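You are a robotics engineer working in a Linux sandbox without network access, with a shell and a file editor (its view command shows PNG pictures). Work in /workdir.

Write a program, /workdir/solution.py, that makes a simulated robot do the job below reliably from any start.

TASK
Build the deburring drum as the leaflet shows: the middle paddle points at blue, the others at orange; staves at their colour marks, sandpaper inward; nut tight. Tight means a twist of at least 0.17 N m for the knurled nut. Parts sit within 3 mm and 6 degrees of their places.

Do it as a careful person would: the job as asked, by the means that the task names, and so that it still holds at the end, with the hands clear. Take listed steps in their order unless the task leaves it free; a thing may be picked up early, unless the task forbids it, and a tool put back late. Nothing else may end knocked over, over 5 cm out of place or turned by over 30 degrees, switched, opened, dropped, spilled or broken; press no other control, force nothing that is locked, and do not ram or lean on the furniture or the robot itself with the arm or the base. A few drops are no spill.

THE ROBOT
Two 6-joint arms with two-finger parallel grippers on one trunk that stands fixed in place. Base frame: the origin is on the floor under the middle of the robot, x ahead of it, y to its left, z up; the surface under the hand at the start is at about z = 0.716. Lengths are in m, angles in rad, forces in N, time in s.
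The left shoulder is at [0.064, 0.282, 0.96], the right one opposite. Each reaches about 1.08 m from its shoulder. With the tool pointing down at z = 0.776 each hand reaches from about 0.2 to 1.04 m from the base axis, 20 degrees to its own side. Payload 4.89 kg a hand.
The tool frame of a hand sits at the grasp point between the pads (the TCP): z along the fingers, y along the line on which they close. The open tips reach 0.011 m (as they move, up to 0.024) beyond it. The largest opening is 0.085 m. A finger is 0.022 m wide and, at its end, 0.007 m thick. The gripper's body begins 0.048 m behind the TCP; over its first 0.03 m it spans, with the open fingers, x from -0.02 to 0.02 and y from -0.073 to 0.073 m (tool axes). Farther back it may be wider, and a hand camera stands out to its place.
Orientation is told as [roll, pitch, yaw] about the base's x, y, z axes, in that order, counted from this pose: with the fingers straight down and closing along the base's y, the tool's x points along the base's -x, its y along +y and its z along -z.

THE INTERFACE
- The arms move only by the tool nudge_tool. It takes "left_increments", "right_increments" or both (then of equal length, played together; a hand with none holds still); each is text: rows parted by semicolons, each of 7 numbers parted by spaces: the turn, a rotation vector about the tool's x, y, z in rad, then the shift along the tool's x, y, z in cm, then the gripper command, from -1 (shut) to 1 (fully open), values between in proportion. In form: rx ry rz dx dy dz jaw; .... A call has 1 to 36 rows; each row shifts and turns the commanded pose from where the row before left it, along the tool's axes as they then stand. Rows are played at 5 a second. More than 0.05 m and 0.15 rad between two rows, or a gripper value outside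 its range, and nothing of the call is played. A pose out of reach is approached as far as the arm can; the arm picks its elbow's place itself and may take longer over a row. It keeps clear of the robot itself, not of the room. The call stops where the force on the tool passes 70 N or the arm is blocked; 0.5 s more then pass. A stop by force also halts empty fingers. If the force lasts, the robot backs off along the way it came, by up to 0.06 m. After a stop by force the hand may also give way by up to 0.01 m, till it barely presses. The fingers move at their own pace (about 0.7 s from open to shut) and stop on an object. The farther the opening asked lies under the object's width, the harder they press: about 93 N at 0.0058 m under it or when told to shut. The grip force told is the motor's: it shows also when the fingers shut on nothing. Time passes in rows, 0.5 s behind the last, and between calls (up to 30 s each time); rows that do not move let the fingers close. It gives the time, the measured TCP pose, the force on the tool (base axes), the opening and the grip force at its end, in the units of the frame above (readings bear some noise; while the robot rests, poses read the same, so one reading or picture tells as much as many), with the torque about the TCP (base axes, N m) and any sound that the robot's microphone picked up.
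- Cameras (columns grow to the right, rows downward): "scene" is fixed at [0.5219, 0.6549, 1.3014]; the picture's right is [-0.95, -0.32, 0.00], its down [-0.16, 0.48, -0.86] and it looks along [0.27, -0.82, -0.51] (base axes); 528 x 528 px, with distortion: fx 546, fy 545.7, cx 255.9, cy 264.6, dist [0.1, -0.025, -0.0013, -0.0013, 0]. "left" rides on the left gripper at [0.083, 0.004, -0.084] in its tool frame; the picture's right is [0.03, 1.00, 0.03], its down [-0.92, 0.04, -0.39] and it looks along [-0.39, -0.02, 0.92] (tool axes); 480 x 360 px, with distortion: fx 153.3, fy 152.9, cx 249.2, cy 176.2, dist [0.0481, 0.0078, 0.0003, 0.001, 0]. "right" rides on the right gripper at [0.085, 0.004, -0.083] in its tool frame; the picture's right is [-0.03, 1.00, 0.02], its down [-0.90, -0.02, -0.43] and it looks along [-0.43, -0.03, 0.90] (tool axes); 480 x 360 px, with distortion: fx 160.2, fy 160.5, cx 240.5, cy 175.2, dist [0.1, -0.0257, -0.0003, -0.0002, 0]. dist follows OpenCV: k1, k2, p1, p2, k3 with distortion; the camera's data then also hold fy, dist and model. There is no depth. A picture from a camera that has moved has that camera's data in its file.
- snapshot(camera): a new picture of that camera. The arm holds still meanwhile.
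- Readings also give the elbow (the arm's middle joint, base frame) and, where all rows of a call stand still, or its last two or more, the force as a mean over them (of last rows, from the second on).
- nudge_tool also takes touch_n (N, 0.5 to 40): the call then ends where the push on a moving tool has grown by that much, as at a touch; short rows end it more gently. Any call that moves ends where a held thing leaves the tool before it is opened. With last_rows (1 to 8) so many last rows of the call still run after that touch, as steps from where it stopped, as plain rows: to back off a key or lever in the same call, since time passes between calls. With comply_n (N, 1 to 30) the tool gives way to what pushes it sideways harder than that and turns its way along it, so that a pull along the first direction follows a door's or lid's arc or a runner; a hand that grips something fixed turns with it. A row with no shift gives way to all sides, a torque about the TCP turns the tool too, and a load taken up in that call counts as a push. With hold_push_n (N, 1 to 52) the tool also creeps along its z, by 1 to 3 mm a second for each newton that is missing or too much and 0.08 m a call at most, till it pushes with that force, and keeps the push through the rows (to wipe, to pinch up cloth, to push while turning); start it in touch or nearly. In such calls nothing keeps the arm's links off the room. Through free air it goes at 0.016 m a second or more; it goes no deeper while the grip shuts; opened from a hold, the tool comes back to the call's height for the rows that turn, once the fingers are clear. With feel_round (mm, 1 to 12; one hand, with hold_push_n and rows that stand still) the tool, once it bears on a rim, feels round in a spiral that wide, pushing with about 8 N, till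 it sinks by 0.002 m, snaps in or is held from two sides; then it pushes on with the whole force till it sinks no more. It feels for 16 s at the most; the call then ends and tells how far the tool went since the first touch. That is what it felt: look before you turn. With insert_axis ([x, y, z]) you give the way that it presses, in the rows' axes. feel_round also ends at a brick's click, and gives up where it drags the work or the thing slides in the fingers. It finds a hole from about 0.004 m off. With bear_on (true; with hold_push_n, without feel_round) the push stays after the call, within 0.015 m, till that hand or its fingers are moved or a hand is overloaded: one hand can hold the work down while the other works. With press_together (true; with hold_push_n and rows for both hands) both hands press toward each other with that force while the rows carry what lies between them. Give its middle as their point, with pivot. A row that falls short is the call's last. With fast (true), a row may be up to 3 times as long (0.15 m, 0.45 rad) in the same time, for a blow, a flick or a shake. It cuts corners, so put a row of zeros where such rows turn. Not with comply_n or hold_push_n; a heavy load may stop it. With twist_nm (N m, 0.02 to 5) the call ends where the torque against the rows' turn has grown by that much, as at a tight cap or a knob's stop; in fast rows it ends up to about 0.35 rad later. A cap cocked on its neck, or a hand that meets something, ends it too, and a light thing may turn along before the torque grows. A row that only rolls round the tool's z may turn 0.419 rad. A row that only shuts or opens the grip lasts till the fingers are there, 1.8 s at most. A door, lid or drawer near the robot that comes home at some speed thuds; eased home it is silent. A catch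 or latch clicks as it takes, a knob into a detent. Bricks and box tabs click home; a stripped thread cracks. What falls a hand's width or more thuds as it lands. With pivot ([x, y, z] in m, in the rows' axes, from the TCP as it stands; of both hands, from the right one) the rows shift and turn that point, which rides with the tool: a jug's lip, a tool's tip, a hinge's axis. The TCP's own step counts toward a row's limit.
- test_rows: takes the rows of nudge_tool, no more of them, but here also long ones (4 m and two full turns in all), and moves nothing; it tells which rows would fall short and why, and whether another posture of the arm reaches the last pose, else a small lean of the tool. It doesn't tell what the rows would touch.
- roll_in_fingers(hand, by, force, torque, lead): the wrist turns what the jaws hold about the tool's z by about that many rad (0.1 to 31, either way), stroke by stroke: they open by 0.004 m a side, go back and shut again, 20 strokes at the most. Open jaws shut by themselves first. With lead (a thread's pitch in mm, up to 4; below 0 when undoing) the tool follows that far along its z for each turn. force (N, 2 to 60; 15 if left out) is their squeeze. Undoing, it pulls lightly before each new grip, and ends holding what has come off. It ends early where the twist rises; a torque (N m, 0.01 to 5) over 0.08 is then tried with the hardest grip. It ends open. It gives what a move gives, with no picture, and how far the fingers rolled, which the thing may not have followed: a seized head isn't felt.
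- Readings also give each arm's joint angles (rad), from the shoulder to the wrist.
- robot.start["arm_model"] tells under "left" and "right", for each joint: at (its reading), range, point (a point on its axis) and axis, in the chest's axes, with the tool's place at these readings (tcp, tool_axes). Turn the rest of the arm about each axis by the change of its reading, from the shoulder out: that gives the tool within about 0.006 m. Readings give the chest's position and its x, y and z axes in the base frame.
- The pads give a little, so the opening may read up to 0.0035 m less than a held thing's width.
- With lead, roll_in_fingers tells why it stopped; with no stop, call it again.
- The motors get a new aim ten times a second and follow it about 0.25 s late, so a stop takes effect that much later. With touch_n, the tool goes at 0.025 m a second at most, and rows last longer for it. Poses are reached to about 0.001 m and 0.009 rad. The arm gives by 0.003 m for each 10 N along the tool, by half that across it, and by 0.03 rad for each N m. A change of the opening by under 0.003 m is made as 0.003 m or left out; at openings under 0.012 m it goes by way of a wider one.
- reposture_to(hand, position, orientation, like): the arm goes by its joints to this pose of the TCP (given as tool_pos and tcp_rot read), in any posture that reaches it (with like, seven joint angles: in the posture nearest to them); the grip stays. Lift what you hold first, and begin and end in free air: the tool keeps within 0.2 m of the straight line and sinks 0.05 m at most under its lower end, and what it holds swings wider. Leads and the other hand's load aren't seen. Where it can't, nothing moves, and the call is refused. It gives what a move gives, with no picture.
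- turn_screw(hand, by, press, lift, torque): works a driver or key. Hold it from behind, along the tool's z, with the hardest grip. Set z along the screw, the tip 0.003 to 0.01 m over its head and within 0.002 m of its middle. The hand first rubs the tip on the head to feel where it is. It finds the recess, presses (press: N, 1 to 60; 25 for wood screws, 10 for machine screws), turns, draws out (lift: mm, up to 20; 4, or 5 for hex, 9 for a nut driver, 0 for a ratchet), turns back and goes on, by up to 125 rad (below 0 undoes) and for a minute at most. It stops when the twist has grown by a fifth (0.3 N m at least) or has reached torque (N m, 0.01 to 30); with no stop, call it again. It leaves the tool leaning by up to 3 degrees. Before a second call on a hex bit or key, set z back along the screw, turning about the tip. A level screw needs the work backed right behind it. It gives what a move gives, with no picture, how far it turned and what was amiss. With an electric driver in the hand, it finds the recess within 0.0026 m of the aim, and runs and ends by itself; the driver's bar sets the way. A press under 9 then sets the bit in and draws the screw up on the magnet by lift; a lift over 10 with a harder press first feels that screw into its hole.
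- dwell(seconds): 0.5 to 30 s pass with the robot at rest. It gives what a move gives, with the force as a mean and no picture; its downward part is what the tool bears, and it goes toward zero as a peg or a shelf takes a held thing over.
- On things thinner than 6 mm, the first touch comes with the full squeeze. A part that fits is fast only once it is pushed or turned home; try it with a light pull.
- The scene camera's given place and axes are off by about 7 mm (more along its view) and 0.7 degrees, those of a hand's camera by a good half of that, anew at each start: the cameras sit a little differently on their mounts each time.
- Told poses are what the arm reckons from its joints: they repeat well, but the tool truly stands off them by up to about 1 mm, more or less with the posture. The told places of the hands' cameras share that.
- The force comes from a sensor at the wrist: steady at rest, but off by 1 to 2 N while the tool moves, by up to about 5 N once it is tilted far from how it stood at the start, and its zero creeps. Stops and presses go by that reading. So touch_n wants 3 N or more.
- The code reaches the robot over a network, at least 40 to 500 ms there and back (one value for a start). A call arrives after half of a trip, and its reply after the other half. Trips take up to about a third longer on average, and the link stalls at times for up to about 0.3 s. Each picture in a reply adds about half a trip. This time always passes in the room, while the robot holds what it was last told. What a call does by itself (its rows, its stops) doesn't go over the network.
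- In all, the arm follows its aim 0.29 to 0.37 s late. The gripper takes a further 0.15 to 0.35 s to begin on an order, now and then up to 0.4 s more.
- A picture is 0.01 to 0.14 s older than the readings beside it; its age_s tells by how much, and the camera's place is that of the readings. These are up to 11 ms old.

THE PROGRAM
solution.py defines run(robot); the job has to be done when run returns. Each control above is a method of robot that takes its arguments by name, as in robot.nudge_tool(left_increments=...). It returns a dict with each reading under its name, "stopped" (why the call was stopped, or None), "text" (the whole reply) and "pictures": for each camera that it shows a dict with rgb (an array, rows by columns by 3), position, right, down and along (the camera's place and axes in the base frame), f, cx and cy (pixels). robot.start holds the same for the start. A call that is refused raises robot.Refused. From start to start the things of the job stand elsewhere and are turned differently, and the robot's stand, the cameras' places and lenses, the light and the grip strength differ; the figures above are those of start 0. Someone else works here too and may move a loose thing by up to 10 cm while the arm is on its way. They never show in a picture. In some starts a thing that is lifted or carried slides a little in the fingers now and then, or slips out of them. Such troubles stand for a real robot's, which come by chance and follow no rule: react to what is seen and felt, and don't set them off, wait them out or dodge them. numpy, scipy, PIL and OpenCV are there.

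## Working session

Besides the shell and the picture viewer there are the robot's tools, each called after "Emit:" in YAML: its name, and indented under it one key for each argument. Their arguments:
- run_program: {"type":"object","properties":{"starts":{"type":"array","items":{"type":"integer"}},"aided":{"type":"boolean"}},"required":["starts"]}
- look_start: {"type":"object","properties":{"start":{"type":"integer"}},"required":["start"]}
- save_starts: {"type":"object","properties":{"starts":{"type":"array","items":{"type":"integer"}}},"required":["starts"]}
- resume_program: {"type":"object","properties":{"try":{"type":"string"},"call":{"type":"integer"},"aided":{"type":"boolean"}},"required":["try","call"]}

Start 0 reads:
time: 0.0
left_tool_pos: [0.6215, 0.3028, 1.0456]
left_tcp_rot: [0.002, 0.0, 0.0]
left_force: [0.0, 0.0, 0.0]
left_moment: [0.0, 0.0, 0.0]
left_grip_width: 0.0851
left_gripper_force: 0.0
left_joint angles: [-0.03, 0.18, 0.0, 1.623, 1.803, 1.573, -0.028]
left_elbow: [0.136, 0.415, 1.378]
right_tool_pos: [0.6224, -0.2491, 1.0412]
right_tcp_rot: [0.002, 0.0, 0.0]
right_force: [0.0, 0.0, 0.0]
right_moment: [0.0, 0.0, 0.0]
right_grip_width: 0.0851
right_gripper_force: 0.1
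right_joint angles: [0.065, 0.216, 0.0, 1.592, 1.806, 1.569, 0.065]
right_elbow: [0.1511, -0.4072, 1.375]
chest position: [-0.0001, 0.0001, 0.96]
chest axes: [[1.0, 0.0002, 0.0], [-0.0002, 1.0, 0.0], [0.0, 0.0, 1.0]]
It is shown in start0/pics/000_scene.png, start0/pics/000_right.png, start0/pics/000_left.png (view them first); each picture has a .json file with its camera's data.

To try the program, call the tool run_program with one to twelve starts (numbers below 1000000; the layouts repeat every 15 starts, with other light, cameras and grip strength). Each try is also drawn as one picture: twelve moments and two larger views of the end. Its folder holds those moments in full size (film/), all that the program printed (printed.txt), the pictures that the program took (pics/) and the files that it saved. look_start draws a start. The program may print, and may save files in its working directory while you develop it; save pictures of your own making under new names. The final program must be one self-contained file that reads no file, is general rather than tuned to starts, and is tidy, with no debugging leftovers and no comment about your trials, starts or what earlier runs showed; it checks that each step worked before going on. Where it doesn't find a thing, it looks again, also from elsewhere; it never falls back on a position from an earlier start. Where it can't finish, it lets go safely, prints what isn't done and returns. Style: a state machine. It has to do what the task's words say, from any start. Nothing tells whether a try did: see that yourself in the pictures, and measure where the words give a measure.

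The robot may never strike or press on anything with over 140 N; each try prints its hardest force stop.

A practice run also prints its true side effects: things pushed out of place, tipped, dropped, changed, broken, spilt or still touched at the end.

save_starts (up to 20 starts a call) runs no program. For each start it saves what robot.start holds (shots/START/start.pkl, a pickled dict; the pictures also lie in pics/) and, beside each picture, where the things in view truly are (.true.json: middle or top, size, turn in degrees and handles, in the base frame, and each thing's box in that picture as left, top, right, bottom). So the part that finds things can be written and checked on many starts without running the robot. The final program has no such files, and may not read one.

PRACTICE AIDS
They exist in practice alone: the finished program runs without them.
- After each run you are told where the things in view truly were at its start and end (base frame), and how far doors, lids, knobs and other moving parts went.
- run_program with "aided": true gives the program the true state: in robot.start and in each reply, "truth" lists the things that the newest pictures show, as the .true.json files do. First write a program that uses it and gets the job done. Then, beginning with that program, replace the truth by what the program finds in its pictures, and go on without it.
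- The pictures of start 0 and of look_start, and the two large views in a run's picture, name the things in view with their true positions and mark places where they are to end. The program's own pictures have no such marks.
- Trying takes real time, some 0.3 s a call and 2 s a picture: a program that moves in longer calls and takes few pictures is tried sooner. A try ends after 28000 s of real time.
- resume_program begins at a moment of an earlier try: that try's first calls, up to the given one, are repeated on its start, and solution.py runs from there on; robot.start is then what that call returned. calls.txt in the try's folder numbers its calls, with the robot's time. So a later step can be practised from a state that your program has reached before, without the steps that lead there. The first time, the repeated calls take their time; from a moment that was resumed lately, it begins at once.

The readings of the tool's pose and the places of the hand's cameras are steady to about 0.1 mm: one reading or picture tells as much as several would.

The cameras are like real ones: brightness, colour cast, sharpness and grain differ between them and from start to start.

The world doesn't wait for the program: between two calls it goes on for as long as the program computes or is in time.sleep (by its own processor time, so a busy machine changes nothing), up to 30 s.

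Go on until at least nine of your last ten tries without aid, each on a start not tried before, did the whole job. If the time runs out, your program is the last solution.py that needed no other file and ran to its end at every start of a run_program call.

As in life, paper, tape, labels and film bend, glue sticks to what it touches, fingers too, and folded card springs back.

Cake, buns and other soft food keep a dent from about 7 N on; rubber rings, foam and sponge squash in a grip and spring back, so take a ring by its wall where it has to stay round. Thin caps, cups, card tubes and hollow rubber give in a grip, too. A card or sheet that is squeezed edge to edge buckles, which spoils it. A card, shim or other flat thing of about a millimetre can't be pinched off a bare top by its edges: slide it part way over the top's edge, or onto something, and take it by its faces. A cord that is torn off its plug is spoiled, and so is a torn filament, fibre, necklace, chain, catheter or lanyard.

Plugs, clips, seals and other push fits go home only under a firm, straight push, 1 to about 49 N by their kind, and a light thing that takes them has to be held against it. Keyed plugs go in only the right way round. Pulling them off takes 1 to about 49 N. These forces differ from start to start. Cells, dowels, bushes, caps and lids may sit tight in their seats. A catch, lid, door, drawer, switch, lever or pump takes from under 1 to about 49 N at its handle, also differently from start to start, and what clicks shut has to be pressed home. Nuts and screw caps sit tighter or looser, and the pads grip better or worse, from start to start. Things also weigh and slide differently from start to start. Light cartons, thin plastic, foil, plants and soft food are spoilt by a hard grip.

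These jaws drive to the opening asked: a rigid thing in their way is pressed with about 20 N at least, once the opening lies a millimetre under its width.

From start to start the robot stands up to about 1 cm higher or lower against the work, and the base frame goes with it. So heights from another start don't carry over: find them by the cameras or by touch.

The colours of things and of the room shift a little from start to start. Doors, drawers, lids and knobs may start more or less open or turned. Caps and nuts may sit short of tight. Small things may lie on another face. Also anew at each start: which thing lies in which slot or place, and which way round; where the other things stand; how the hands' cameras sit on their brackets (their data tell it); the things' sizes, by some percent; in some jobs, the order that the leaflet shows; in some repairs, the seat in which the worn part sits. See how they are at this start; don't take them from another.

```bash
cd /workdir; ls -laR . | head -50; cat start0/pics/*.json; nproc; python3 -c "import cv2,scipy,numpy;print(cv2.__version__,scipy.__version__,numpy.__version__)"
```

```text
.:
total 16
drwxr-xr-x  4 agent agent 4096 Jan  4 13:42 .
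drwxr-xr-x 22 root  root  4096 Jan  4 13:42 ..
drwxr-xr-x  2 agent agent 4096 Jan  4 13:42 pics
drwxr-xr-x  3 agent agent 4096 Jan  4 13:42 start0

./pics:
total 8
drwxr-xr-x 2 agent agent 4096 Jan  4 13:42 .
drwxr-xr-x 4 agent agent 4096 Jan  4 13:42 ..

./start0:
total 12
drwxr-xr-x 3 agent agent 4096 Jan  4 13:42 .
drwxr-xr-x 4 agent agent 4096 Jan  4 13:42 ..
drwxr-xr-x 2 agent agent 4096 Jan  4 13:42 pics

./start0/pics:
total 928
drwxr-xr-x 2 agent agent   4096 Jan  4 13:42 .
drwxr-xr-x 3 agent agent   4096 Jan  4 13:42 ..
-rw-r--r-- 1 agent agent    276 Jan  1  1970 000_left.json
-rw-r--r-- 1 agent agent 267345 Jan  1  1970 000_left.png
-rw-r--r-- 1 agent agent    276 Jan  1  1970 000_right.json
-rw-r--r-- 1 agent agent 272073 Jan  1  1970 000_right.png
-rw-r--r-- 1 agent agent    275 Jan  1  1970 000_scene.json
-rw-r--r-- 1 agent agent 384448 Jan  1  1970 000_scene.png
{"position": [0.5378, 0.3069, 1.1305], "right": [-0.0321, 0.9991, -0.0281], "down": [0.9193, 0.0405, 0.3914], "along": [0.3922, -0.0133, -0.9198], "f": 153.3, "cx": 249.2, "cy": 176.2, "fy": 152.9, "dist": [0.0481, 0.0078, 0.0003, 0.001, 0], "model": "radial", "age_s": 0.036}{"position": [0.5369, -0.2458, 1.1244], "right": [0.0289, 0.9995, -0.0136], "down": [0.9009, -0.0201, 0.4334], "along": [0.433, -0.0247, -0.901], "f": 160.2, "cx": 240.5, "cy": 175.2, "fy": 160.5, "dist": [0.1, -0.0257, -0.0003, -0.0002, 0], "model": "radial", "age_s": 0.019}{"position": [0.5219, 0.6549, 1.3014], "right": [-0.9489, -0.3155, 0.0], "down": [-0.1601, 0.4815, -0.8617], "along": [0.2718, -0.8177, -0.5074], "f": 546.0, "cx": 255.9, "cy": 264.6, "fy": 545.7, "dist": [0.1, -0.025, -0.0013, -0.0013, 0], "model": "radial", "age_s": 0.018}2
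4.12.0 1.16.1 2.3.5
```

View /workdir/start0/pics/000_scene.png

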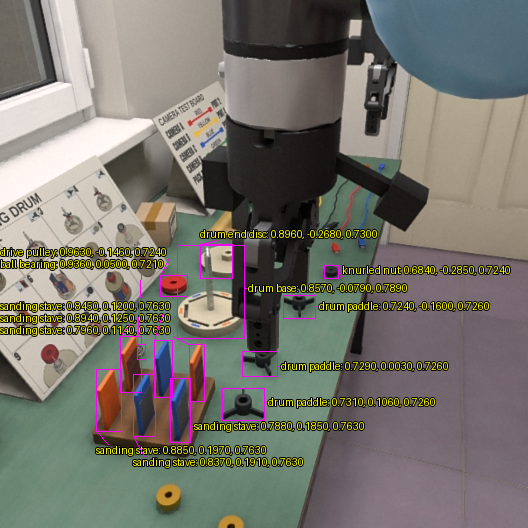

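View /workdir/start0/pics/000_right.png

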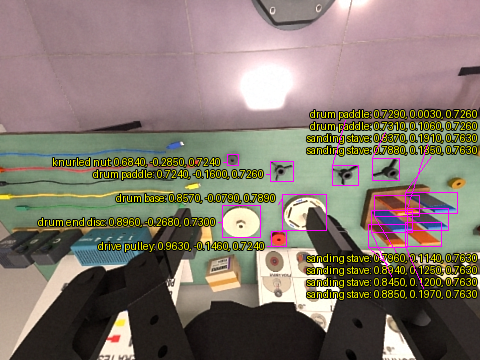

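View /workdir/start0/pics/000_left.png

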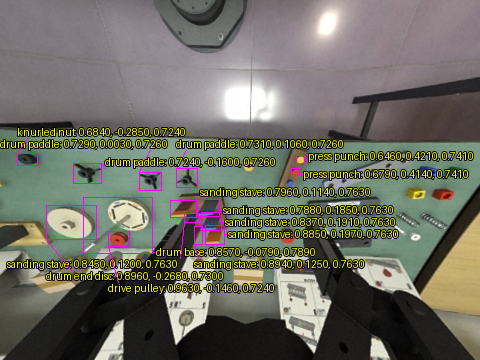

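Emit:
save_starts:
  starts: [0,1,2,3,4,5,6,7,8,9,10,11,12,13,14,15,16,17,18,19]

```text
shots/0: start.pkl, pics/000_scene.true.json, pics/000_right.true.json, pics/000_left.true.json
shots/1: start.pkl, pics/000_scene.true.json, pics/000_right.true.json, pics/000_left.true.json
shots/2: start.pkl, pics/000_scene.true.json, pics/000_right.true.json, pics/000_left.true.json
shots/3: start.pkl, pics/000_scene.true.json, pics/000_right.true.json, pics/000_left.true.json
shots/4: start.pkl, pics/000_scene.true.json, pics/000_right.true.json, pics/000_left.true.json
shots/5: start.pkl, pics/000_scene.true.json, pics/000_right.true.json, pics/000_left.true.json
shots/6: start.pkl, pics/000_scene.true.json, pics/000_right.true.json, pics/000_left.true.json
shots/7: start.pkl, pics/000_scene.true.json, pics/000_right.true.json, pics/000_left.true.json
shots/8: start.pkl, pics/000_scene.true.json, pics/000_right.true.json, pics/000_left.true.json
shots/9: start.pkl, pics/000_scene.true.json, pics/000_right.true.json, pics/000_left.true.json
shots/10: start.pkl, pics/000_scene.true.json, pics/000_right.true.json, pics/000_left.true.json
shots/11: start.pkl, pics/000_scene.true.json, pics/000_right.true.json, pics/000_left.true.json
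shots/12: start.pkl, pics/000_scene.true.json, pics/000_right.true.json, pics/000_left.true.json
shots/13: start.pkl, pics/000_scene.true.json, pics/000_right.true.json, pics/000_left.true.json
shots/14: start.pkl, pics/000_scene.true.json, pics/000_right.true.json, pics/000_left.true.json
shots/15: start.pkl, pics/000_scene.true.json, pics/000_right.true.json, pics/000_left.true.json
shots/16: start.pkl, pics/000_scene.true.json, pics/000_right.true.json, pics/000_left.true.json
shots/17: start.pkl, pics/000_scene.true.json, pics/000_right.true.json, pics/000_left.true.json
shots/18: start.pkl, pics/000_scene.true.json, pics/000_right.true.json, pics/000_left.true.json
shots/19: start.pkl, pics/000_scene.true.json, pics/000_right.true.json, pics/000_left.true.json
```

```bash
cd /workdir; ls -R shots | head -30; cat shots/0/pics/*scene*.true.json
```

```text
shots:
0
1
10
11
12
13
14
15
16
17
18
19
2
3
4
5
6
7
8
9

shots/0:
pics
start.pkl

shots/0/pics:
000_left.json
000_left.png
000_left.true.json
{"time_s": 0.0, "things": [{"name": "drum base", "centre": [0.857, -0.079, 0.789], "size": [0.115, 0.115, 0.145], "yaw": -67.0, "tilt": 0, "foot_top_z": [0.716, 0.862], "box": [177, 245, 244, 338]}, {"name": "sanding stave", "centre": [0.796, 0.114, 0.763], "size": [0.041, 0.006, 0.083], "yaw": -83.0, "tilt": 0, "foot_top_z": [0.721, 0.804], "box": [189, 344, 204, 401]}, {"name": "sanding stave", "centre": [0.788, 0.185, 0.763], "size": [0.041, 0.006, 0.083], "yaw": -83.0, "tilt": 0, "foot_top_z": [0.721, 0.804], "box": [170, 378, 190, 442]}, {"name": "sanding stave", "centre": [0.894, 0.125, 0.763], "size": [0.041, 0.006, 0.083], "yaw": -83.0, "tilt": 0, "foot_top_z": [0.721, 0.804], "box": [120, 336, 141, 392]}, {"name": "sanding stave", "centre": [0.845, 0.12, 0.763], "size":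 [0.041, 0.006, 0.083], "yaw": 97.0, "tilt": 0, "foot_top_z": [0.721, 0.804], "box": [154, 340, 172, 397]}, {"name": "sanding stave", "centre": [0.885, 0.197, 0.763], "size": [0.041, 0.006, 0.083], "yaw": 97.0, "tilt": 0, "foot_top_z": [0.721, 0.804], "box": [96, 369, 121, 431]}, {"name": "sanding stave", "centre": [0.837, 0.191, 0.763], "size": [0.041, 0.006, 0.083], "yaw": -83.0, "tilt": 0, "foot_top_z": [0.721, 0.804], "box": [133, 374, 155, 436]}, {"name": "drum paddle", "centre": [0.731, 0.106, 0.726], "size": [0.059, 0.051, 0.02], "yaw": -160.0, "tilt": 0, "foot_top_z": [0.717, 0.736], "box": [222, 388, 264, 420]}, {"name": "drum paddle", "centre": [0.729, 0.003, 0.726], "size": [0.059, 0.051, 0.02], "yaw": 158.0, "tilt": 0, "foot_top_z": [0.717, 0.736], "box": [242, 351, 277, 376]}, {"name": "drum paddle", "centre": [0.724, -0.16, 0.726], "size": [0.059, 0.051, 0.02], "yaw": -103.0, "tilt": 0, "foot_top_z": [0.717, 0.736], "box": [283, 295, 315, 318]}, {"name": "drum end disc", "centre": [0.896, -0.268, 0.73], "size": [0.115, 0.115, 0.026], "yaw": 112.0, "tilt": 0, "foot_top_z": [0.717, 0.743], "box": [200, 244, 232, 278]}, {"name": "ball bearing", "centre": [0.936, 0.05, 0.721], "size": [0.03, 0.03, 0.009], "yaw": 128.0, "tilt": 0, "foot_top_z": [0.716, 0.725], "box": [137, 344, 145, 359]}, {"name": "drive pulley", "centre": [0.963, -0.146, 0.724], "size": [0.048, 0.048, 0.015], "yaw": -172.0, "tilt": 0, "foot_top_z": [0.716, 0.732], "box": [160, 275, 187, 296]}, {"name": "knurled nut", "centre": [0.684, -0.285, 0.724], "size": [0.028, 0.028, 0.014], "yaw": -174.0, "tilt": 0, "foot_top_z": [0.716, 0.731], "box": [324, 265, 338, 278]}, {"name": "press punch", "centre": [0.646, 0.421, 0.741], "size": [0.017, 0.017, 0.038], "yaw": -102.0, "tilt": 0, "foot_top_z": [0.722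, 0.761]}, {"name": "press punch", "centre": [0.679, 0.414, 0.741], "size": [0.017, 0.017, 0.038], "yaw": -102.0, "tilt": 0, "foot_top_z": [0.722, 0.761]}]}
```

```bash
cd /workdir; cat > showtruth.py <<'E'
import json,sys,pickle
for s in map(int,sys.argv[1:]):
    st=pickle.load(open(f'shots/{s}/start.pkl','rb'))
    print('== start',s, st['left_tool_pos'],st['right_tool_pos'],st['pictures']['scene']['position'],st['pictures']['scene']['along'])
    t=json.load(open(f'shots/{s}/pics/000_scene.true.json'))
    for k in t:
        if k not in('things','time_s'): print(k,t[k])
    for x in t['things']:
        print('  ',x['name'],x['centre'],x['size'],x['yaw'],x['tilt'],x['foot_top_z'],{k:v for k,v in x.items() if k not in('name','centre','size','yaw','tilt','foot_top_z','box')})
E
python3 showtruth.py 1 2 3 4 15; python3 -c "
import pickle
st=pickle.load(open('shots/0/start.pkl','rb'))
for k,v in st.items():
    if k!='pictures': print(k,repr(v))
print({k:(v if k!='rgb' else v.shape) for k,v in st['pictures']['left'].items()})
"
```

```text
== start 1 [0.6472, 0.2217, 0.999] [0.6103, -0.3195, 1.0165] [ 0.3183 -0.1047  2.0176] [ 0.3495  0.0543 -0.9354]
   drum base [0.871, -0.034, 0.791] [0.12, 0.12, 0.151] -125.0 0 [0.716, 0.867] {}
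   sanding stave [0.843, 0.194, 0.764] [0.042, 0.006, 0.087] 113.0 0 [0.721, 0.807] {}
   sanding stave [0.937, 0.234, 0.764] [0.042, 0.006, 0.087] 113.0 0 [0.721, 0.807] {}
   sanding stave [0.919, 0.145, 0.764] [0.042, 0.006, 0.087] -67.0 0 [0.721, 0.807] {}
   sanding stave [0.89, 0.214, 0.764] [0.042, 0.006, 0.087] -67.0 0 [0.721, 0.807] {}
   sanding stave [0.872, 0.125, 0.764] [0.042, 0.006, 0.087] 113.0 0 [0.721, 0.807] {}
   sanding stave [0.966, 0.165, 0.764] [0.042, 0.006, 0.087] 113.0 0 [0.721, 0.807] {}
   drum paddle [0.755, 0.208, 0.726] [0.062, 0.053, 0.021] -178.0 0 [0.716, 0.736] {}
   drum paddle [0.702, -0.001, 0.726] [0.062, 0.053, 0.021] -74.0 0 [0.716, 0.736] {}
   drum paddle [0.694, -0.13, 0.726] [0.062, 0.053, 0.021] -83.0 0 [0.716, 0.736] {}
   drum end disc [0.851, -0.31, 0.729] [0.12, 0.12, 0.028] -120.0 0 [0.716, 0.743] {}
   ball bearing [0.719, 0.135, 0.72] [0.031, 0.031, 0.009] 53.0 0 [0.716, 0.724] {}
   drive pulley [0.671, -0.239, 0.723] [0.05, 0.05, 0.016] 72.0 0 [0.716, 0.731] {}
   knurled nut [0.661, -0.319, 0.723] [0.029, 0.029, 0.015] -87.0 0 [0.716, 0.73] {}
   thumb nut [0.67, 0.317, 0.723] [0.029, 0.029, 0.015] -75.0 0 [0.716, 0.73] {}
   red plug [0.659, -0.384, 0.72] [0.013, 0.009, 0.044] 51.0 90 [0.716, 0.725] {}
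== start 2 [0.5411, 0.1459, 0.98] [0.5919, -0.3579, 1.0066] [0.5174 0.4247 1.5139] [ 0.221  -0.5788 -0.7849]
   drum base [0.781, -0.075, 0.802] [0.128, 0.128, 0.162] -97.0 0 [0.721, 0.883] {}
   sanding stave [0.783, 0.155, 0.772] [0.045, 0.006, 0.092] 106.0 0 [0.726, 0.819] {}
   sanding stave [0.888, 0.184, 0.772] [0.045, 0.006, 0.092] 106.0 0 [0.726, 0.819] {}
   sanding stave [0.857, 0.093, 0.772] [0.045, 0.006, 0.092] -74.0 0 [0.726, 0.819] {}
   sanding stave [0.836, 0.17, 0.772] [0.045, 0.006, 0.092] -74.0 0 [0.726, 0.819] {}
   sanding stave [0.805, 0.078, 0.772] [0.045, 0.006, 0.092] -76.0 0 [0.726, 0.819] {}
   sanding stave [0.91, 0.107, 0.772] [0.045, 0.006, 0.092] 106.0 0 [0.726, 0.819] {}
   drum paddle [0.677, 0.123, 0.732] [0.066, 0.057, 0.022] -100.0 0 [0.721, 0.743] {}
   drum paddle [0.636, -0.006, 0.732] [0.066, 0.057, 0.022] -143.0 0 [0.721, 0.743] {}
   drum paddle [0.677, -0.214, 0.732] [0.066, 0.057, 0.022] -18.0 0 [0.721, 0.743] {}
   drum end disc [0.692, -0.344, 0.736] [0.128, 0.128, 0.029] -80.0 0 [0.721, 0.75] {}
   ball bearing [0.629, -0.098, 0.726] [0.034, 0.034, 0.009] -114.0 0 [0.721, 0.73] {}
   drive pulley [0.552, -0.29, 0.729] [0.054, 0.054, 0.017] -62.0 0 [0.721, 0.738] {}
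   knurled nut [0.783, -0.221, 0.729] [0.032, 0.032, 0.016] -113.0 0 [0.721, 0.737] {}
   red plug [0.564, -0.376, 0.725] [0.013, 0.009, 0.044] -39.0 90 [0.721, 0.73] {}
   black plug [0.589, -0.478, 0.726] [0.011, 0.011, 0.048] 7.0 90 [0.721, 0.732] {}
== start 3 [0.5498, 0.109, 1.05] [0.5272, -0.2903, 1.0071] [0.6544 0.4889 1.3215] [-0.0633 -0.7986 -0.5985]
   drum base [0.729, -0.215, 0.798] [0.124, 0.124, 0.157] -49.0 0 [0.72, 0.877] {}
   sanding stave [0.753, -0.035, 0.77] [0.044, 0.006, 0.09] 90.0 0 [0.725, 0.815] {}
   sanding stave [0.754, 0.042, 0.77] [0.044, 0.006, 0.09] -90.0 0 [0.725, 0.815] {}
   sanding stave [0.807, 0.042, 0.77] [0.044, 0.006, 0.09] -89.0 0 [0.725, 0.815] {}
   sanding stave [0.806, -0.036, 0.77] [0.044, 0.006, 0.09] -90.0 0 [0.725, 0.815] {}
   sanding stave [0.7, -0.035, 0.77] [0.044, 0.006, 0.09] -90.0 0 [0.725, 0.815] {}
   sanding stave [0.7, 0.043, 0.77] [0.044, 0.006, 0.09] -90.0 0 [0.725, 0.815] {}
   drum paddle [0.561, -0.498, 0.73] [0.064, 0.055, 0.021] 30.0 0 [0.72, 0.741] {}
   drum paddle [0.541, -0.098, 0.73] [0.064, 0.055, 0.021] 161.0 0 [0.72, 0.741] {}
   drum paddle [0.537, -0.236, 0.73] [0.064, 0.055, 0.021] -16.0 0 [0.72, 0.741] {}
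   drum end disc [0.726, -0.424, 0.734] [0.124, 0.124, 0.029] -109.0 0 [0.72, 0.748] {}
   ball bearing [0.481, -0.367, 0.724] [0.033, 0.033, 0.009] 145.0 0 [0.72, 0.729] {}
   drive pulley [0.592, 0.057, 0.728] [0.052, 0.052, 0.016] -101.0 0 [0.72, 0.736] {}
   knurled nut [0.518, -0.297, 0.727] [0.031, 0.031, 0.015] -52.0 0 [0.72, 0.735] {}
   thumb nut [0.623, 0.164, 0.727] [0.031, 0.031, 0.015] -125.0 0 [0.72, 0.735] {}
   press punch [0.643, 0.262, 0.746] [0.018, 0.018, 0.04] -106.0 0 [0.726, 0.766] {}
== start 4 [0.6429, 0.435, 0.9931] [0.5592, -0.0397, 0.9832] [ 0.6819 -0.2796  1.5584] [ 0.0607  0.5483 -0.8341]
   drum base [0.892, 0.243, 0.793] [0.122, 0.122, 0.155] 120.0 0 [0.716, 0.871] {}
   sanding stave [0.698, 0.498, 0.765] [0.043, 0.006, 0.089] 81.0 0 [0.721, 0.81] {}
   sanding stave [0.75, 0.49, 0.765] [0.043, 0.006, 0.089] 81.0 0 [0.721, 0.81] {}
   sanding stave [0.789, 0.406, 0.765] [0.043, 0.006, 0.089] -99.0 0 [0.721, 0.81] {}
   sanding stave [0.738, 0.414, 0.765] [0.043, 0.006, 0.089] 82.0 0 [0.721, 0.81] {}
   sanding stave [0.686, 0.422, 0.765] [0.043, 0.006, 0.089] -99.0 0 [0.721, 0.81] {}
   sanding stave [0.802, 0.481, 0.765] [0.043, 0.006, 0.089] 81.0 0 [0.721, 0.81] {}
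   drum paddle [0.761, 0.285, 0.726] [0.063, 0.055, 0.021] -174.0 0 [0.716, 0.737] {}
   drum paddle [0.71, 0.14, 0.726] [0.063, 0.055, 0.021] -138.0 0 [0.716, 0.737] {}
   drum paddle [0.704, 0.049, 0.726] [0.063, 0.055, 0.021] 144.0 0 [0.716, 0.737] {}
   drum end disc [0.902, 0.051, 0.73] [0.122, 0.122, 0.028] -103.0 0 [0.716, 0.744] {}
   ball bearing [0.79, 0.172, 0.72] [0.032, 0.032, 0.009] -99.0 0 [0.716, 0.725] {}
   drive pulley [0.88, -0.07, 0.724] [0.051, 0.051, 0.016] 41.0 0 [0.716, 0.732] {}
   knurled nut [0.755, -0.109, 0.723] [0.03, 0.03, 0.015] -87.0 0 [0.716, 0.731] {}
   thumb nut [0.619, 0.522, 0.723] [0.03, 0.03, 0.015] -135.0 0 [0.716, 0.731] {}
   stave rack [0.744, 0.452, 0.726] [0.141, 0.141, 0.02] -99.0 0 [0.716, 0.736] {}
== start 15 [0.5783, 0.1653, 0.9664] [0.6379, -0.3703, 0.9888] [0.5136 0.3473 1.554 ] [ 0.2736 -0.4847 -0.8308]
   drum base [0.857, -0.079, 0.789] [0.115, 0.115, 0.145] -67.0 0 [0.716, 0.862] {}
   sanding stave [0.796, 0.114, 0.763] [0.041, 0.006, 0.083] -83.0 0 [0.721, 0.804] {}
   sanding stave [0.788, 0.185, 0.763] [0.041, 0.006, 0.083] -83.0 0 [0.721, 0.804] {}
   sanding stave [0.894, 0.125, 0.763] [0.041, 0.006, 0.083] -83.0 0 [0.721, 0.804] {}
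   sanding stave [0.845, 0.12, 0.763] [0.041, 0.006, 0.083] 97.0 0 [0.721, 0.804] {}
   sanding stave [0.885, 0.197, 0.763] [0.041, 0.006, 0.083] 97.0 0 [0.721, 0.804] {}
   sanding stave [0.837, 0.191, 0.763] [0.041, 0.006, 0.083] -83.0 0 [0.721, 0.804] {}
   drum paddle [0.731, 0.106, 0.726] [0.059, 0.051, 0.02] -160.0 0 [0.717, 0.736] {}
   drum paddle [0.729, 0.003, 0.726] [0.059, 0.051, 0.02] 158.0 0 [0.717, 0.736] {}
   drum paddle [0.724, -0.16, 0.726] [0.059, 0.051, 0.02] -103.0 0 [0.717, 0.736] {}
   drum end disc [0.896, -0.268, 0.73] [0.115, 0.115, 0.026] 112.0 0 [0.717, 0.743] {}
   ball bearing [0.936, 0.05, 0.721] [0.03, 0.03, 0.009] 128.0 0 [0.716, 0.725] {}
   drive pulley [0.963, -0.146, 0.724] [0.048, 0.048, 0.015] -172.0 0 [0.716, 0.732] {}
   knurled nut [0.684, -0.285, 0.724] [0.028, 0.028, 0.014] -174.0 0 [0.716, 0.731] {}
   blue plug [0.646, -0.431, 0.721] [0.013, 0.009, 0.044] 16.0 90 [0.716, 0.725] {}
   red plug [0.696, -0.39, 0.721] [0.013, 0.009, 0.044] 22.0 90 [0.716, 0.725] {}
stopped None
text 'time: 0.0\nleft_tool_pos: [0.6215, 0.3028, 1.0456]\nleft_tcp_rot: [0.002, 0.0, 0.0]\nleft_force: [0.0, 0.0, 0.0]\nleft_moment: [0.0, 0.0, 0.0]\nleft_grip_width: 0.0851\nleft_gripper_force: 0.0\nleft_joint angles: [-0.03, 0.18, 0.0, 1.623, 1.803, 1.573, -0.028]\nleft_elbow: [0.136, 0.415, 1.378]\nright_tool_pos: [0.6224, -0.2491, 1.0412]\nright_tcp_rot: [0.002, 0.0, 0.0]\nright_force: [0.0, 0.0, 0.0]\nright_moment: [0.0, 0.0, 0.0]\nright_grip_width: 0.0851\nright_gripper_force: 0.1\nright_joint angles: [0.065, 0.216, 0.0, 1.592, 1.806, 1.569, 0.065]\nright_elbow: [0.1511, -0.4072, 1.375]\nchest position: [-0.0001, 0.0001, 0.96]\nchest axes: [[1.0, 0.0002, 0.0], [-0.0002, 1.0, 0.0], [0.0, 0.0, 1.0]]'
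time 0.0
left_tool_pos [0.6215, 0.3028, 1.0456]
left_tcp_rot [0.002, 0.0, 0.0]
left_force [0.0, 0.0, 0.0]
left_moment [0.0, 0.0, 0.0]
left_grip_width 0.0851
left_gripper_force 0.0
left_joint angles [-0.03, 0.18, 0.0, 1.623, 1.803, 1.573, -0.028]
left_elbow [0.136, 0.415, 1.378]
right_tool_pos [0.6224, -0.2491, 1.0412]
right_tcp_rot [0.002, 0.0, 0.0]
right_force [0.0, 0.0, 0.0]
right_moment [0.0, 0.0, 0.0]
right_grip_width 0.0851
right_gripper_force 0.1
right_joint angles [0.065, 0.216, 0.0, 1.592, 1.806, 1.569, 0.065]
right_elbow [0.1511, -0.4072, 1.375]
chest position [-0.0001, 0.0001, 0.96]
chest axes [[1.0, 0.0002, 0.0], [-0.0002, 1.0, 0.0], [0.0, 0.0, 1.0]]
arm_model {'left': {'at': [-0.02897, 0.18047, 0.0, 1.62298, 1.80345, 1.57254, -0.0288], 'range': [[-2.96706, 2.96706], [-1.65806, 1.95477], [0.0, 0.0], [0.03491, 2.86234], [-1.15192, 4.76475], [-2.96706, 2.96706], [-3.05433, 3.05433]], 'point': [[0.06, 0.42, 0.0], [0.064, 0.2821, 0.0], [0.064, 0.2821, 0.0], [0.1364, 0.4152, 0.4181], [0.5177, 0.4263, 0.3277], [0.5214, 0.2993, 0.3277], [0.6214, 0.3024, 0.2277]], 'axis': [[0.0, 0.0, -1.0], [-0.029, 0.9996, 0.0], [0.0, 0.0, 0.0], [-0.029, 0.9996, 0.0], [0.029, -0.9996, 0.0], [0.9996, 0.029, -0.0001], [0.0001, -0.0018, 1.0]], 'slides': [False, False, False, False, False, False, False], 'tcp': [0.6213, 0.3027, 0.0857], 'tool_axes': [[-1.0, -0.0002, 0.0001], [-0.0002, 1.0, 0.0018], [-0.0001, 0.0018, -1.0]]}, 'right': {'at': [0.06405, 0.21607, 0.0, 1.59139, 1.80729, 1.5694, 0.0651], 'range': [[-2.96706, 2.96706], [-1.65806, 1.95477], [0.0, 0.0], [0.03491, 2.86234], [-1.15192, 4.76475], [-2.96706, 2.96706], [-3.05433, 3.05433]], 'point': [[0.06, -0.42, 0.0], [0.0512, -0.2823, 0.0], [0.0512, -0.2823, 0.0], [0.1505, -0.4072, 0.4151], [0.5308, -0.3828, 0.3232], [0.5226, -0.256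, 0.3232], [0.6224, -0.2495, 0.2232]], 'axis': [[0.0, 0.0, 1.0], [-0.064, 0.9979, 0.0], [0.0, 0.0, 0.0], [-0.064, 0.9979, 0.0], [0.064, -0.9979, 0.0], [-0.9979, -0.064, 0.0003], [-0.0003, 0.0014, -1.0]], 'slides': [False, False, False, False, False, False, False], 'tcp': [0.6223, -0.2493, 0.0811], 'tool_axes': [[-1.0, 0.001, 0.0003], [0.001, 1.0, 0.0014], [-0.0003, 0.0014, -1.0]]}}
{'position': array([0.5378, 0.3069, 1.1305]), 'right': array([-0.0321,  0.9991, -0.0281]), 'down': array([0.9193, 0.0405, 0.3914]), 'along': array([ 0.3922, -0.0133, -0.9198]), 'f': 153.3, 'cx': 249.2, 'cy': 176.2, 'fy': 152.9, 'dist': array([0.0481, 0.0078, 0.0003, 0.001 , 0.    ]), 'model': 'radial', 'age_s': 0.036, 'rgb': (360, 480, 3)}
```

```bash
cd /workdir; mkdir -p v; python3 -c "
from PIL import Image
W=Image.new('RGB',(528*4,528*2))
for i in range(8):
    W.paste(Image.open(f'shots/{i}/pics/000_scene.png'),((i%4)*528,(i//4)*528))
W.save('v/a.png')
W=Image.new('RGB',(528*4,528*2))
for i in range(8):
    W.paste(Image.open(f'shots/{i+8}/pics/000_scene.png'),((i%4)*528,(i//4)*528))
W.save('v/b.png')
"
```

```text
(no output)
```

View /workdir/v/a.png

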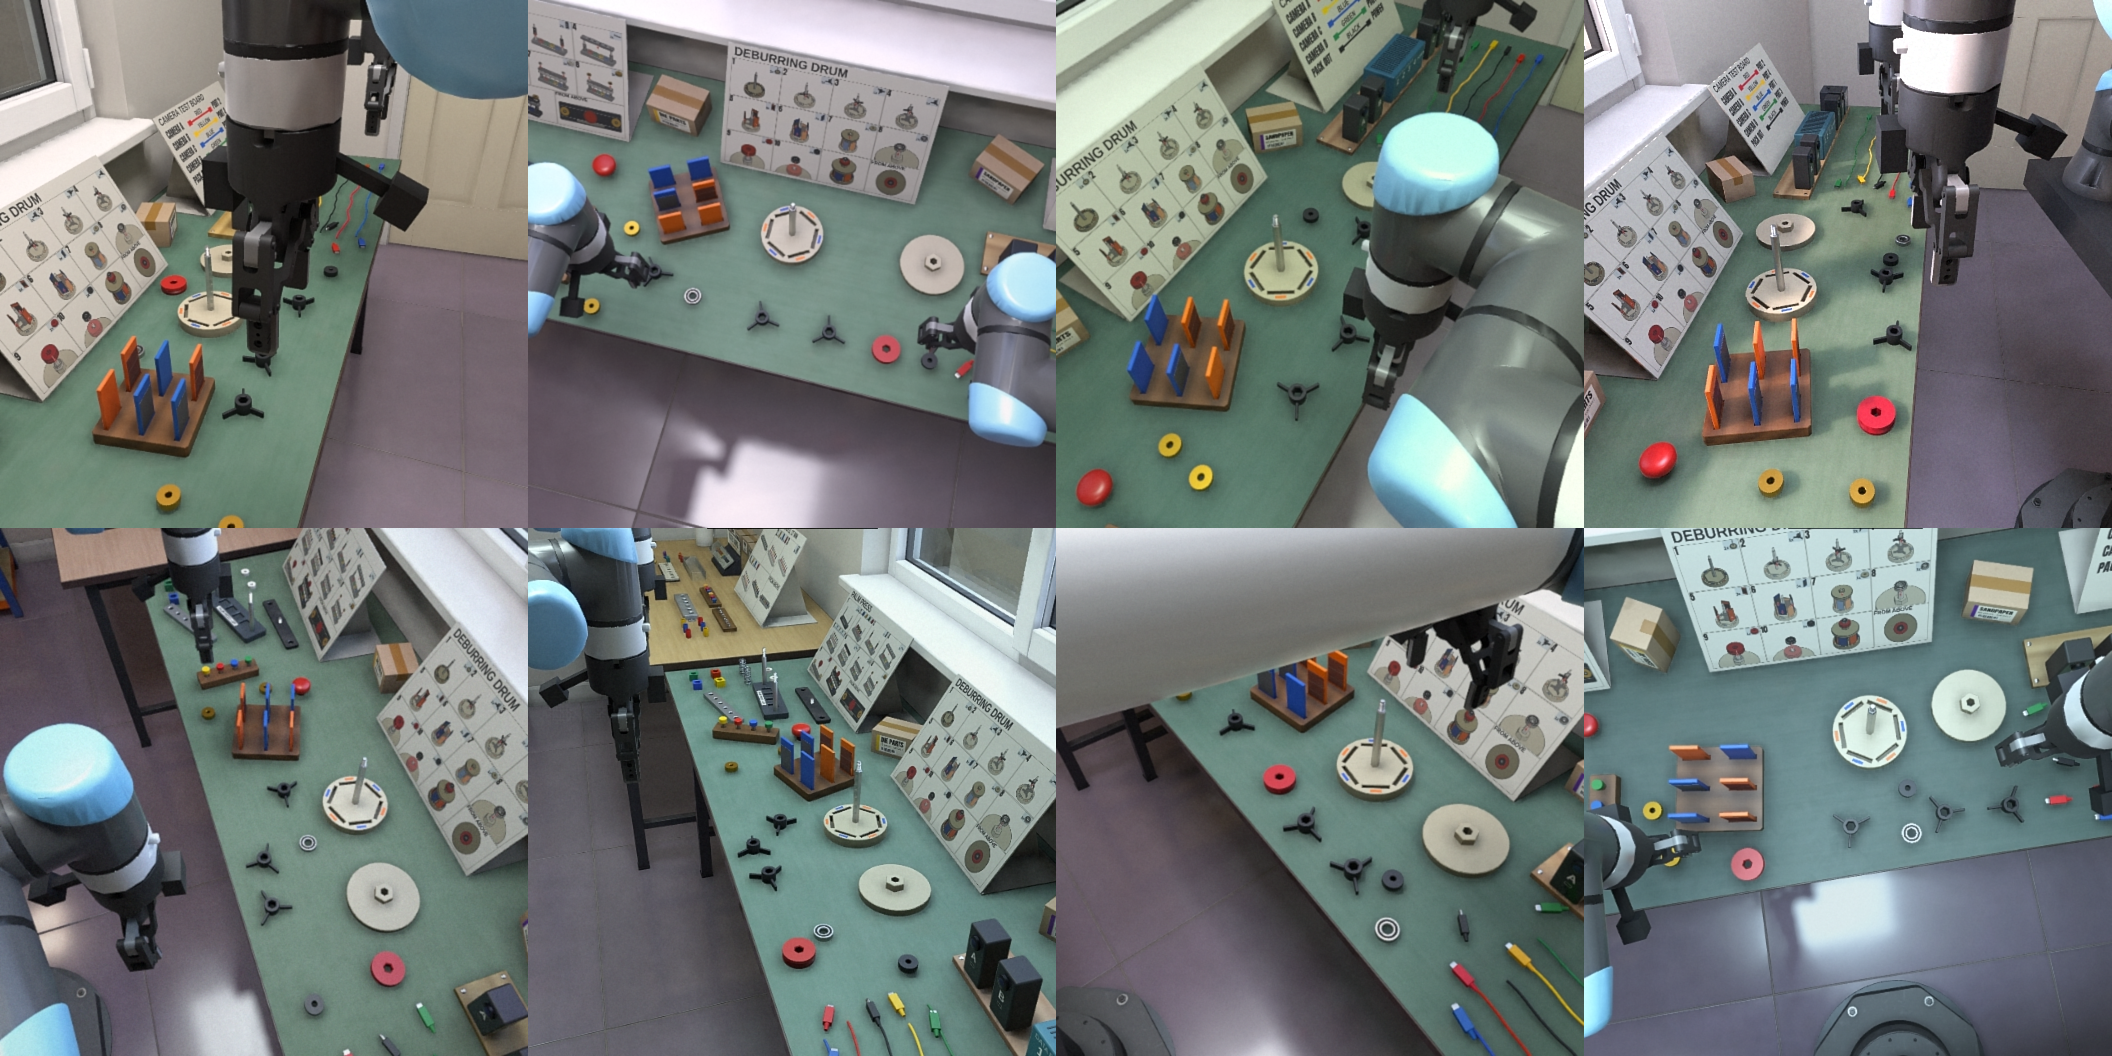

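View /workdir/v/b.png

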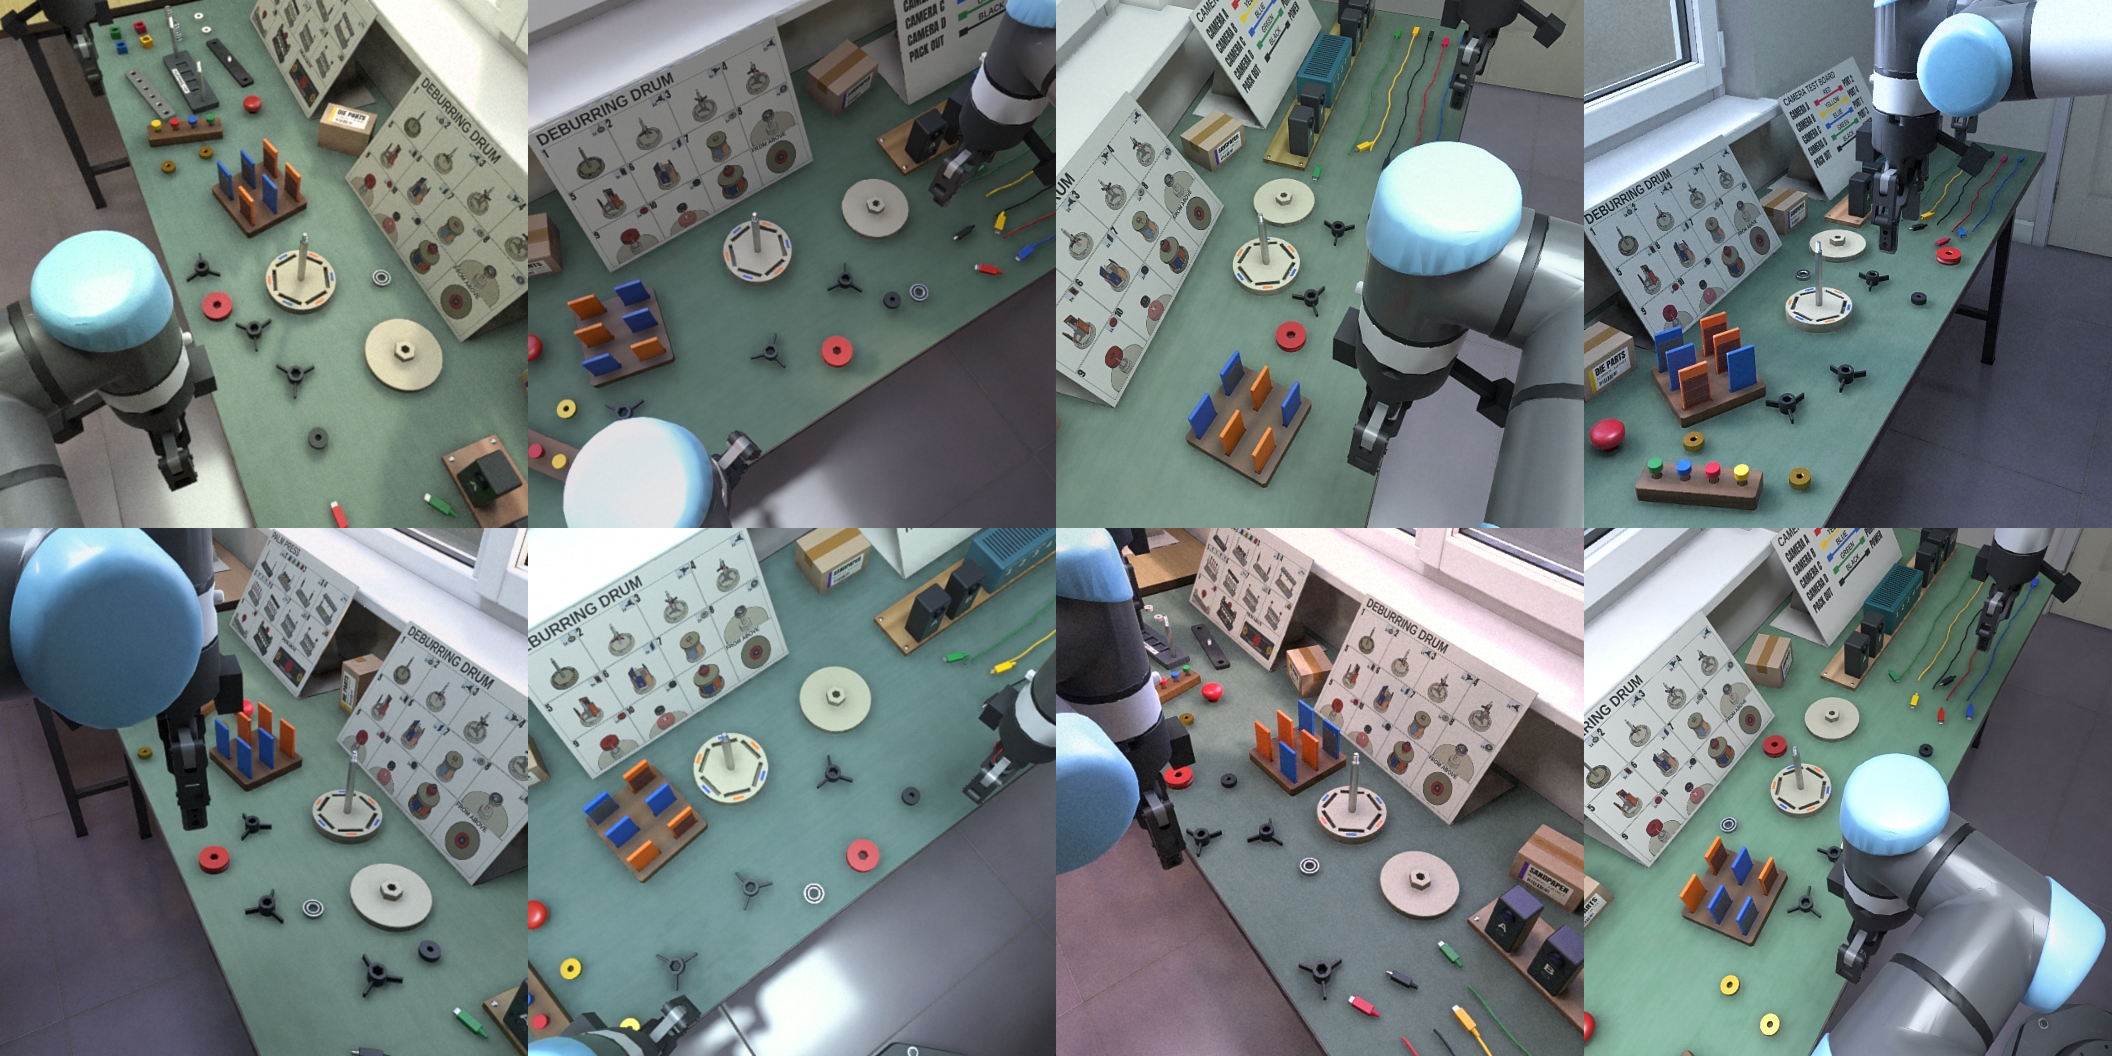

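```bash
cd /workdir; cat > summ.py <<'E'
import json,sys,pickle,glob
import numpy as np
for s in range(20):
    T={}
    for f in glob.glob(f'shots/{s}/pics/*.true.json'):
        for x in json.load(open(f))['things']:
            T[(x['name'],tuple(x['centre']))]=x
    g=lambda n:[x for (k,_),x in T.items() if k==n]
    b=g('drum base')[0]
    st=g('sanding stave')
    c=np.mean([x['centre'] for x in st],0)
    f=lambda n:' '.join('(%.2f %.2f)'%tuple(x['centre'][:2]) for x in g(n))
    print(s,'D',b['size'][0],b['foot_top_z'],'base',f('drum base'),'rack(%.2f %.2f)'%tuple(c[:2]),len(st),st[0]['yaw']%180,'pad',f('drum paddle'),'disc',f('drum end disc'),'brg',f('ball bearing'),'pul',f('drive pulley'),'nut',f('knurled nut'), set(x['tilt'] for n in ['drum paddle','ball bearing','drive pulley','knurled nut','drum end disc'] for x in g(n)))
E
python3 summ.py
```

```text
0 D 0.115 [0.716, 0.862] base (0.86 -0.08) rack(0.84 0.16) 6 97.0 pad (0.73 0.11) (0.73 0.00) (0.72 -0.16) disc (0.90 -0.27) brg (0.94 0.05) pul (0.96 -0.15) nut (0.68 -0.28) {0}
1 D 0.12 [0.716, 0.867] base (0.87 -0.03) rack(0.90 0.18) 6 113.0 pad (0.76 0.21) (0.70 -0.00) (0.69 -0.13) disc (0.85 -0.31) brg (0.72 0.14) pul (0.67 -0.24) nut (0.66 -0.32) {0}
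2 D 0.128 [0.721, 0.883] base (0.78 -0.07) rack(0.85 0.13) 6 106.0 pad (0.68 0.12) (0.64 -0.01) (0.68 -0.21) disc (0.69 -0.34) brg (0.63 -0.10) pul (0.55 -0.29) nut (0.78 -0.22) {0}
3 D 0.124 [0.72, 0.877] base (0.73 -0.21) rack(0.75 0.00) 6 90.0 pad (0.56 -0.50) (0.54 -0.10) (0.54 -0.24) disc (0.73 -0.42) brg (0.48 -0.37) pul (0.59 0.06) nut (0.52 -0.30) {0}
4 D 0.122 [0.716, 0.871] base (0.89 0.24) rack(0.74 0.45) 6 81.0 pad (0.76 0.28) (0.71 0.14) (0.70 0.05) disc (0.90 0.05) brg (0.79 0.17) pul (0.88 -0.07) nut (0.76 -0.11) {0}
5 D 0.121 [0.711, 0.864] base (0.93 0.10) rack(0.90 0.31) 6 113.0 pad (0.79 0.15) (0.73 0.07) (0.74 -0.02) disc (0.95 -0.09) brg (0.81 -0.17) pul (0.76 -0.21) nut (0.92 -0.26) {0}
6 D 0.13 [0.718, 0.883] base (0.74 -0.11) rack(0.76 0.13) 6 100.0 pad (0.60 0.13) (0.60 -0.25) (0.59 -0.13) disc (0.77 -0.31) brg (0.57 -0.35) pul (0.60 -0.03) nut (0.62 -0.30) {0}
7 D 0.129 [0.713, 0.876] base (0.79 -0.11) rack(0.76 0.17) 6 75.0 pad (0.59 -0.32) (0.64 -0.03) (0.61 -0.19) disc (0.79 -0.30) brg (0.59 -0.14) pul (0.62 0.15) nut (0.67 -0.15) {0}
8 D 0.121 [0.729, 0.883] base (0.87 0.07) rack(0.87 0.27) 6 103.0 pad (0.72 0.16) (0.79 -0.09) (0.76 -0.00) disc (0.97 -0.12) brg (1.01 0.02) pul (0.72 0.07) nut (0.79 -0.19) {0}
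9 D 0.115 [0.716, 0.861] base (0.82 -0.27) rack(0.87 -0.02) 6 64.0 pad (0.77 0.07) (0.68 -0.15) (0.68 -0.34) disc (0.73 -0.48) brg (0.57 -0.41) pul (0.60 -0.24) nut (0.59 -0.36) {0}
10 D 0.114 [0.727, 0.872] base (0.91 0.04) rack(0.79 0.29) 6 87.0 pad (0.70 0.01) (0.81 0.07) (0.82 -0.10) disc (0.95 -0.11) brg (0.73 -0.12) pul (0.80 0.14) nut (0.78 -0.15) {0}
11 D 0.119 [0.725, 0.876] base (0.82 0.03) rack(0.90 0.28) 6 54.0 pad (0.76 0.28) (0.71 0.19) (0.77 -0.11) disc (0.88 -0.21) brg (0.90 -0.08) pul (0.65 -0.26) nut (0.66 -0.08) {0}
12 D 0.116 [0.72, 0.867] base (0.83 0.18) rack(0.71 0.37) 6 113.0 pad (0.68 0.19) (0.76 -0.12) (0.65 0.02) disc (0.84 -0.00) brg (0.72 0.00) pul (0.59 0.13) nut (0.85 -0.10) {0}
13 D 0.119 [0.724, 0.875] base (0.79 -0.20) rack(0.82 -0.05) 6 87.0 pad (0.64 0.07) (0.64 -0.09) (0.66 -0.32) disc (0.76 -0.41) brg (0.56 -0.15) pul (0.54 -0.24) nut (0.55 -0.37) {0}
14 D 0.122 [0.717, 0.871] base (0.87 -0.07) rack(0.87 0.11) 6 98.0 pad (0.67 -0.30) (0.62 0.02) (0.73 -0.02) disc (0.88 -0.24) brg (0.75 -0.12) pul (0.65 0.18) nut (0.72 0.13) {0}
15 D 0.115 [0.716, 0.862] base (0.86 -0.08) rack(0.84 0.16) 6 97.0 pad (0.73 0.11) (0.73 0.00) (0.72 -0.16) disc (0.90 -0.27) brg (0.94 0.05) pul (0.96 -0.15) nut (0.68 -0.28) {0}
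16 D 0.12 [0.716, 0.867] base (0.87 -0.03) rack(0.90 0.18) 6 113.0 pad (0.76 0.21) (0.70 -0.00) (0.69 -0.13) disc (0.85 -0.31) brg (0.72 0.14) pul (0.67 -0.24) nut (0.66 -0.32) {0}
17 D 0.128 [0.721, 0.883] base (0.78 -0.07) rack(0.85 0.13) 6 106.0 pad (0.68 0.12) (0.64 -0.01) (0.68 -0.21) disc (0.69 -0.34) brg (0.63 -0.10) pul (0.55 -0.29) nut (0.78 -0.22) {0}
18 D 0.124 [0.72, 0.877] base (0.73 -0.21) rack(0.75 0.00) 6 90.0 pad (0.56 -0.50) (0.54 -0.10) (0.54 -0.24) disc (0.73 -0.42) brg (0.48 -0.37) pul (0.59 0.06) nut (0.52 -0.30) {0}
19 D 0.122 [0.716, 0.871] base (0.89 0.24) rack(0.74 0.45) 6 81.0 pad (0.76 0.28) (0.71 0.14) (0.70 0.05) disc (0.90 0.05) brg (0.79 0.17) pul (0.88 -0.07) nut (0.76 -0.11) {0}
```

Emit:
look_start:
  start: 7

```text
time: 0.0
left_tool_pos: [0.6402, 0.2279, 0.9691]
left_tcp_rot: [0.0, 0.0, 0.0]
left_force: [0.0, 0.0, 0.0]
left_moment: [0.0, 0.0, 0.0]
left_grip_width: 0.0851
left_gripper_force: 0.0
left_joint angles: [0.099, 0.323, 0.0, 1.644, 1.969, 1.571, 0.099]
left_elbow: [0.1938, 0.4002, 1.363]
right_tool_pos: [0.6357, -0.2853, 1.0263]
right_tcp_rot: [0.0, 0.0, 0.0]
right_force: [0.0, 0.0, 0.0]
right_moment: [0.0, 0.0, 0.0]
right_grip_width: 0.0851
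right_gripper_force: 0.0
right_joint angles: [0.0, 0.232, 0.0, 1.609, 1.843, 1.571, 0.0]
right_elbow: [0.1583, -0.4129, 1.374]
chest position: [-0.0, -0.0, 0.9599]
chest axes: [[1.0, 0.0003, 0.0], [-0.0003, 1.0, 0.0], [0.0, 0.0, 1.0]]
pictures: runs/002_start7/pics/000_scene.png, runs/002_start7/pics/000_right.png, runs/002_start7/pics/000_left.png
```

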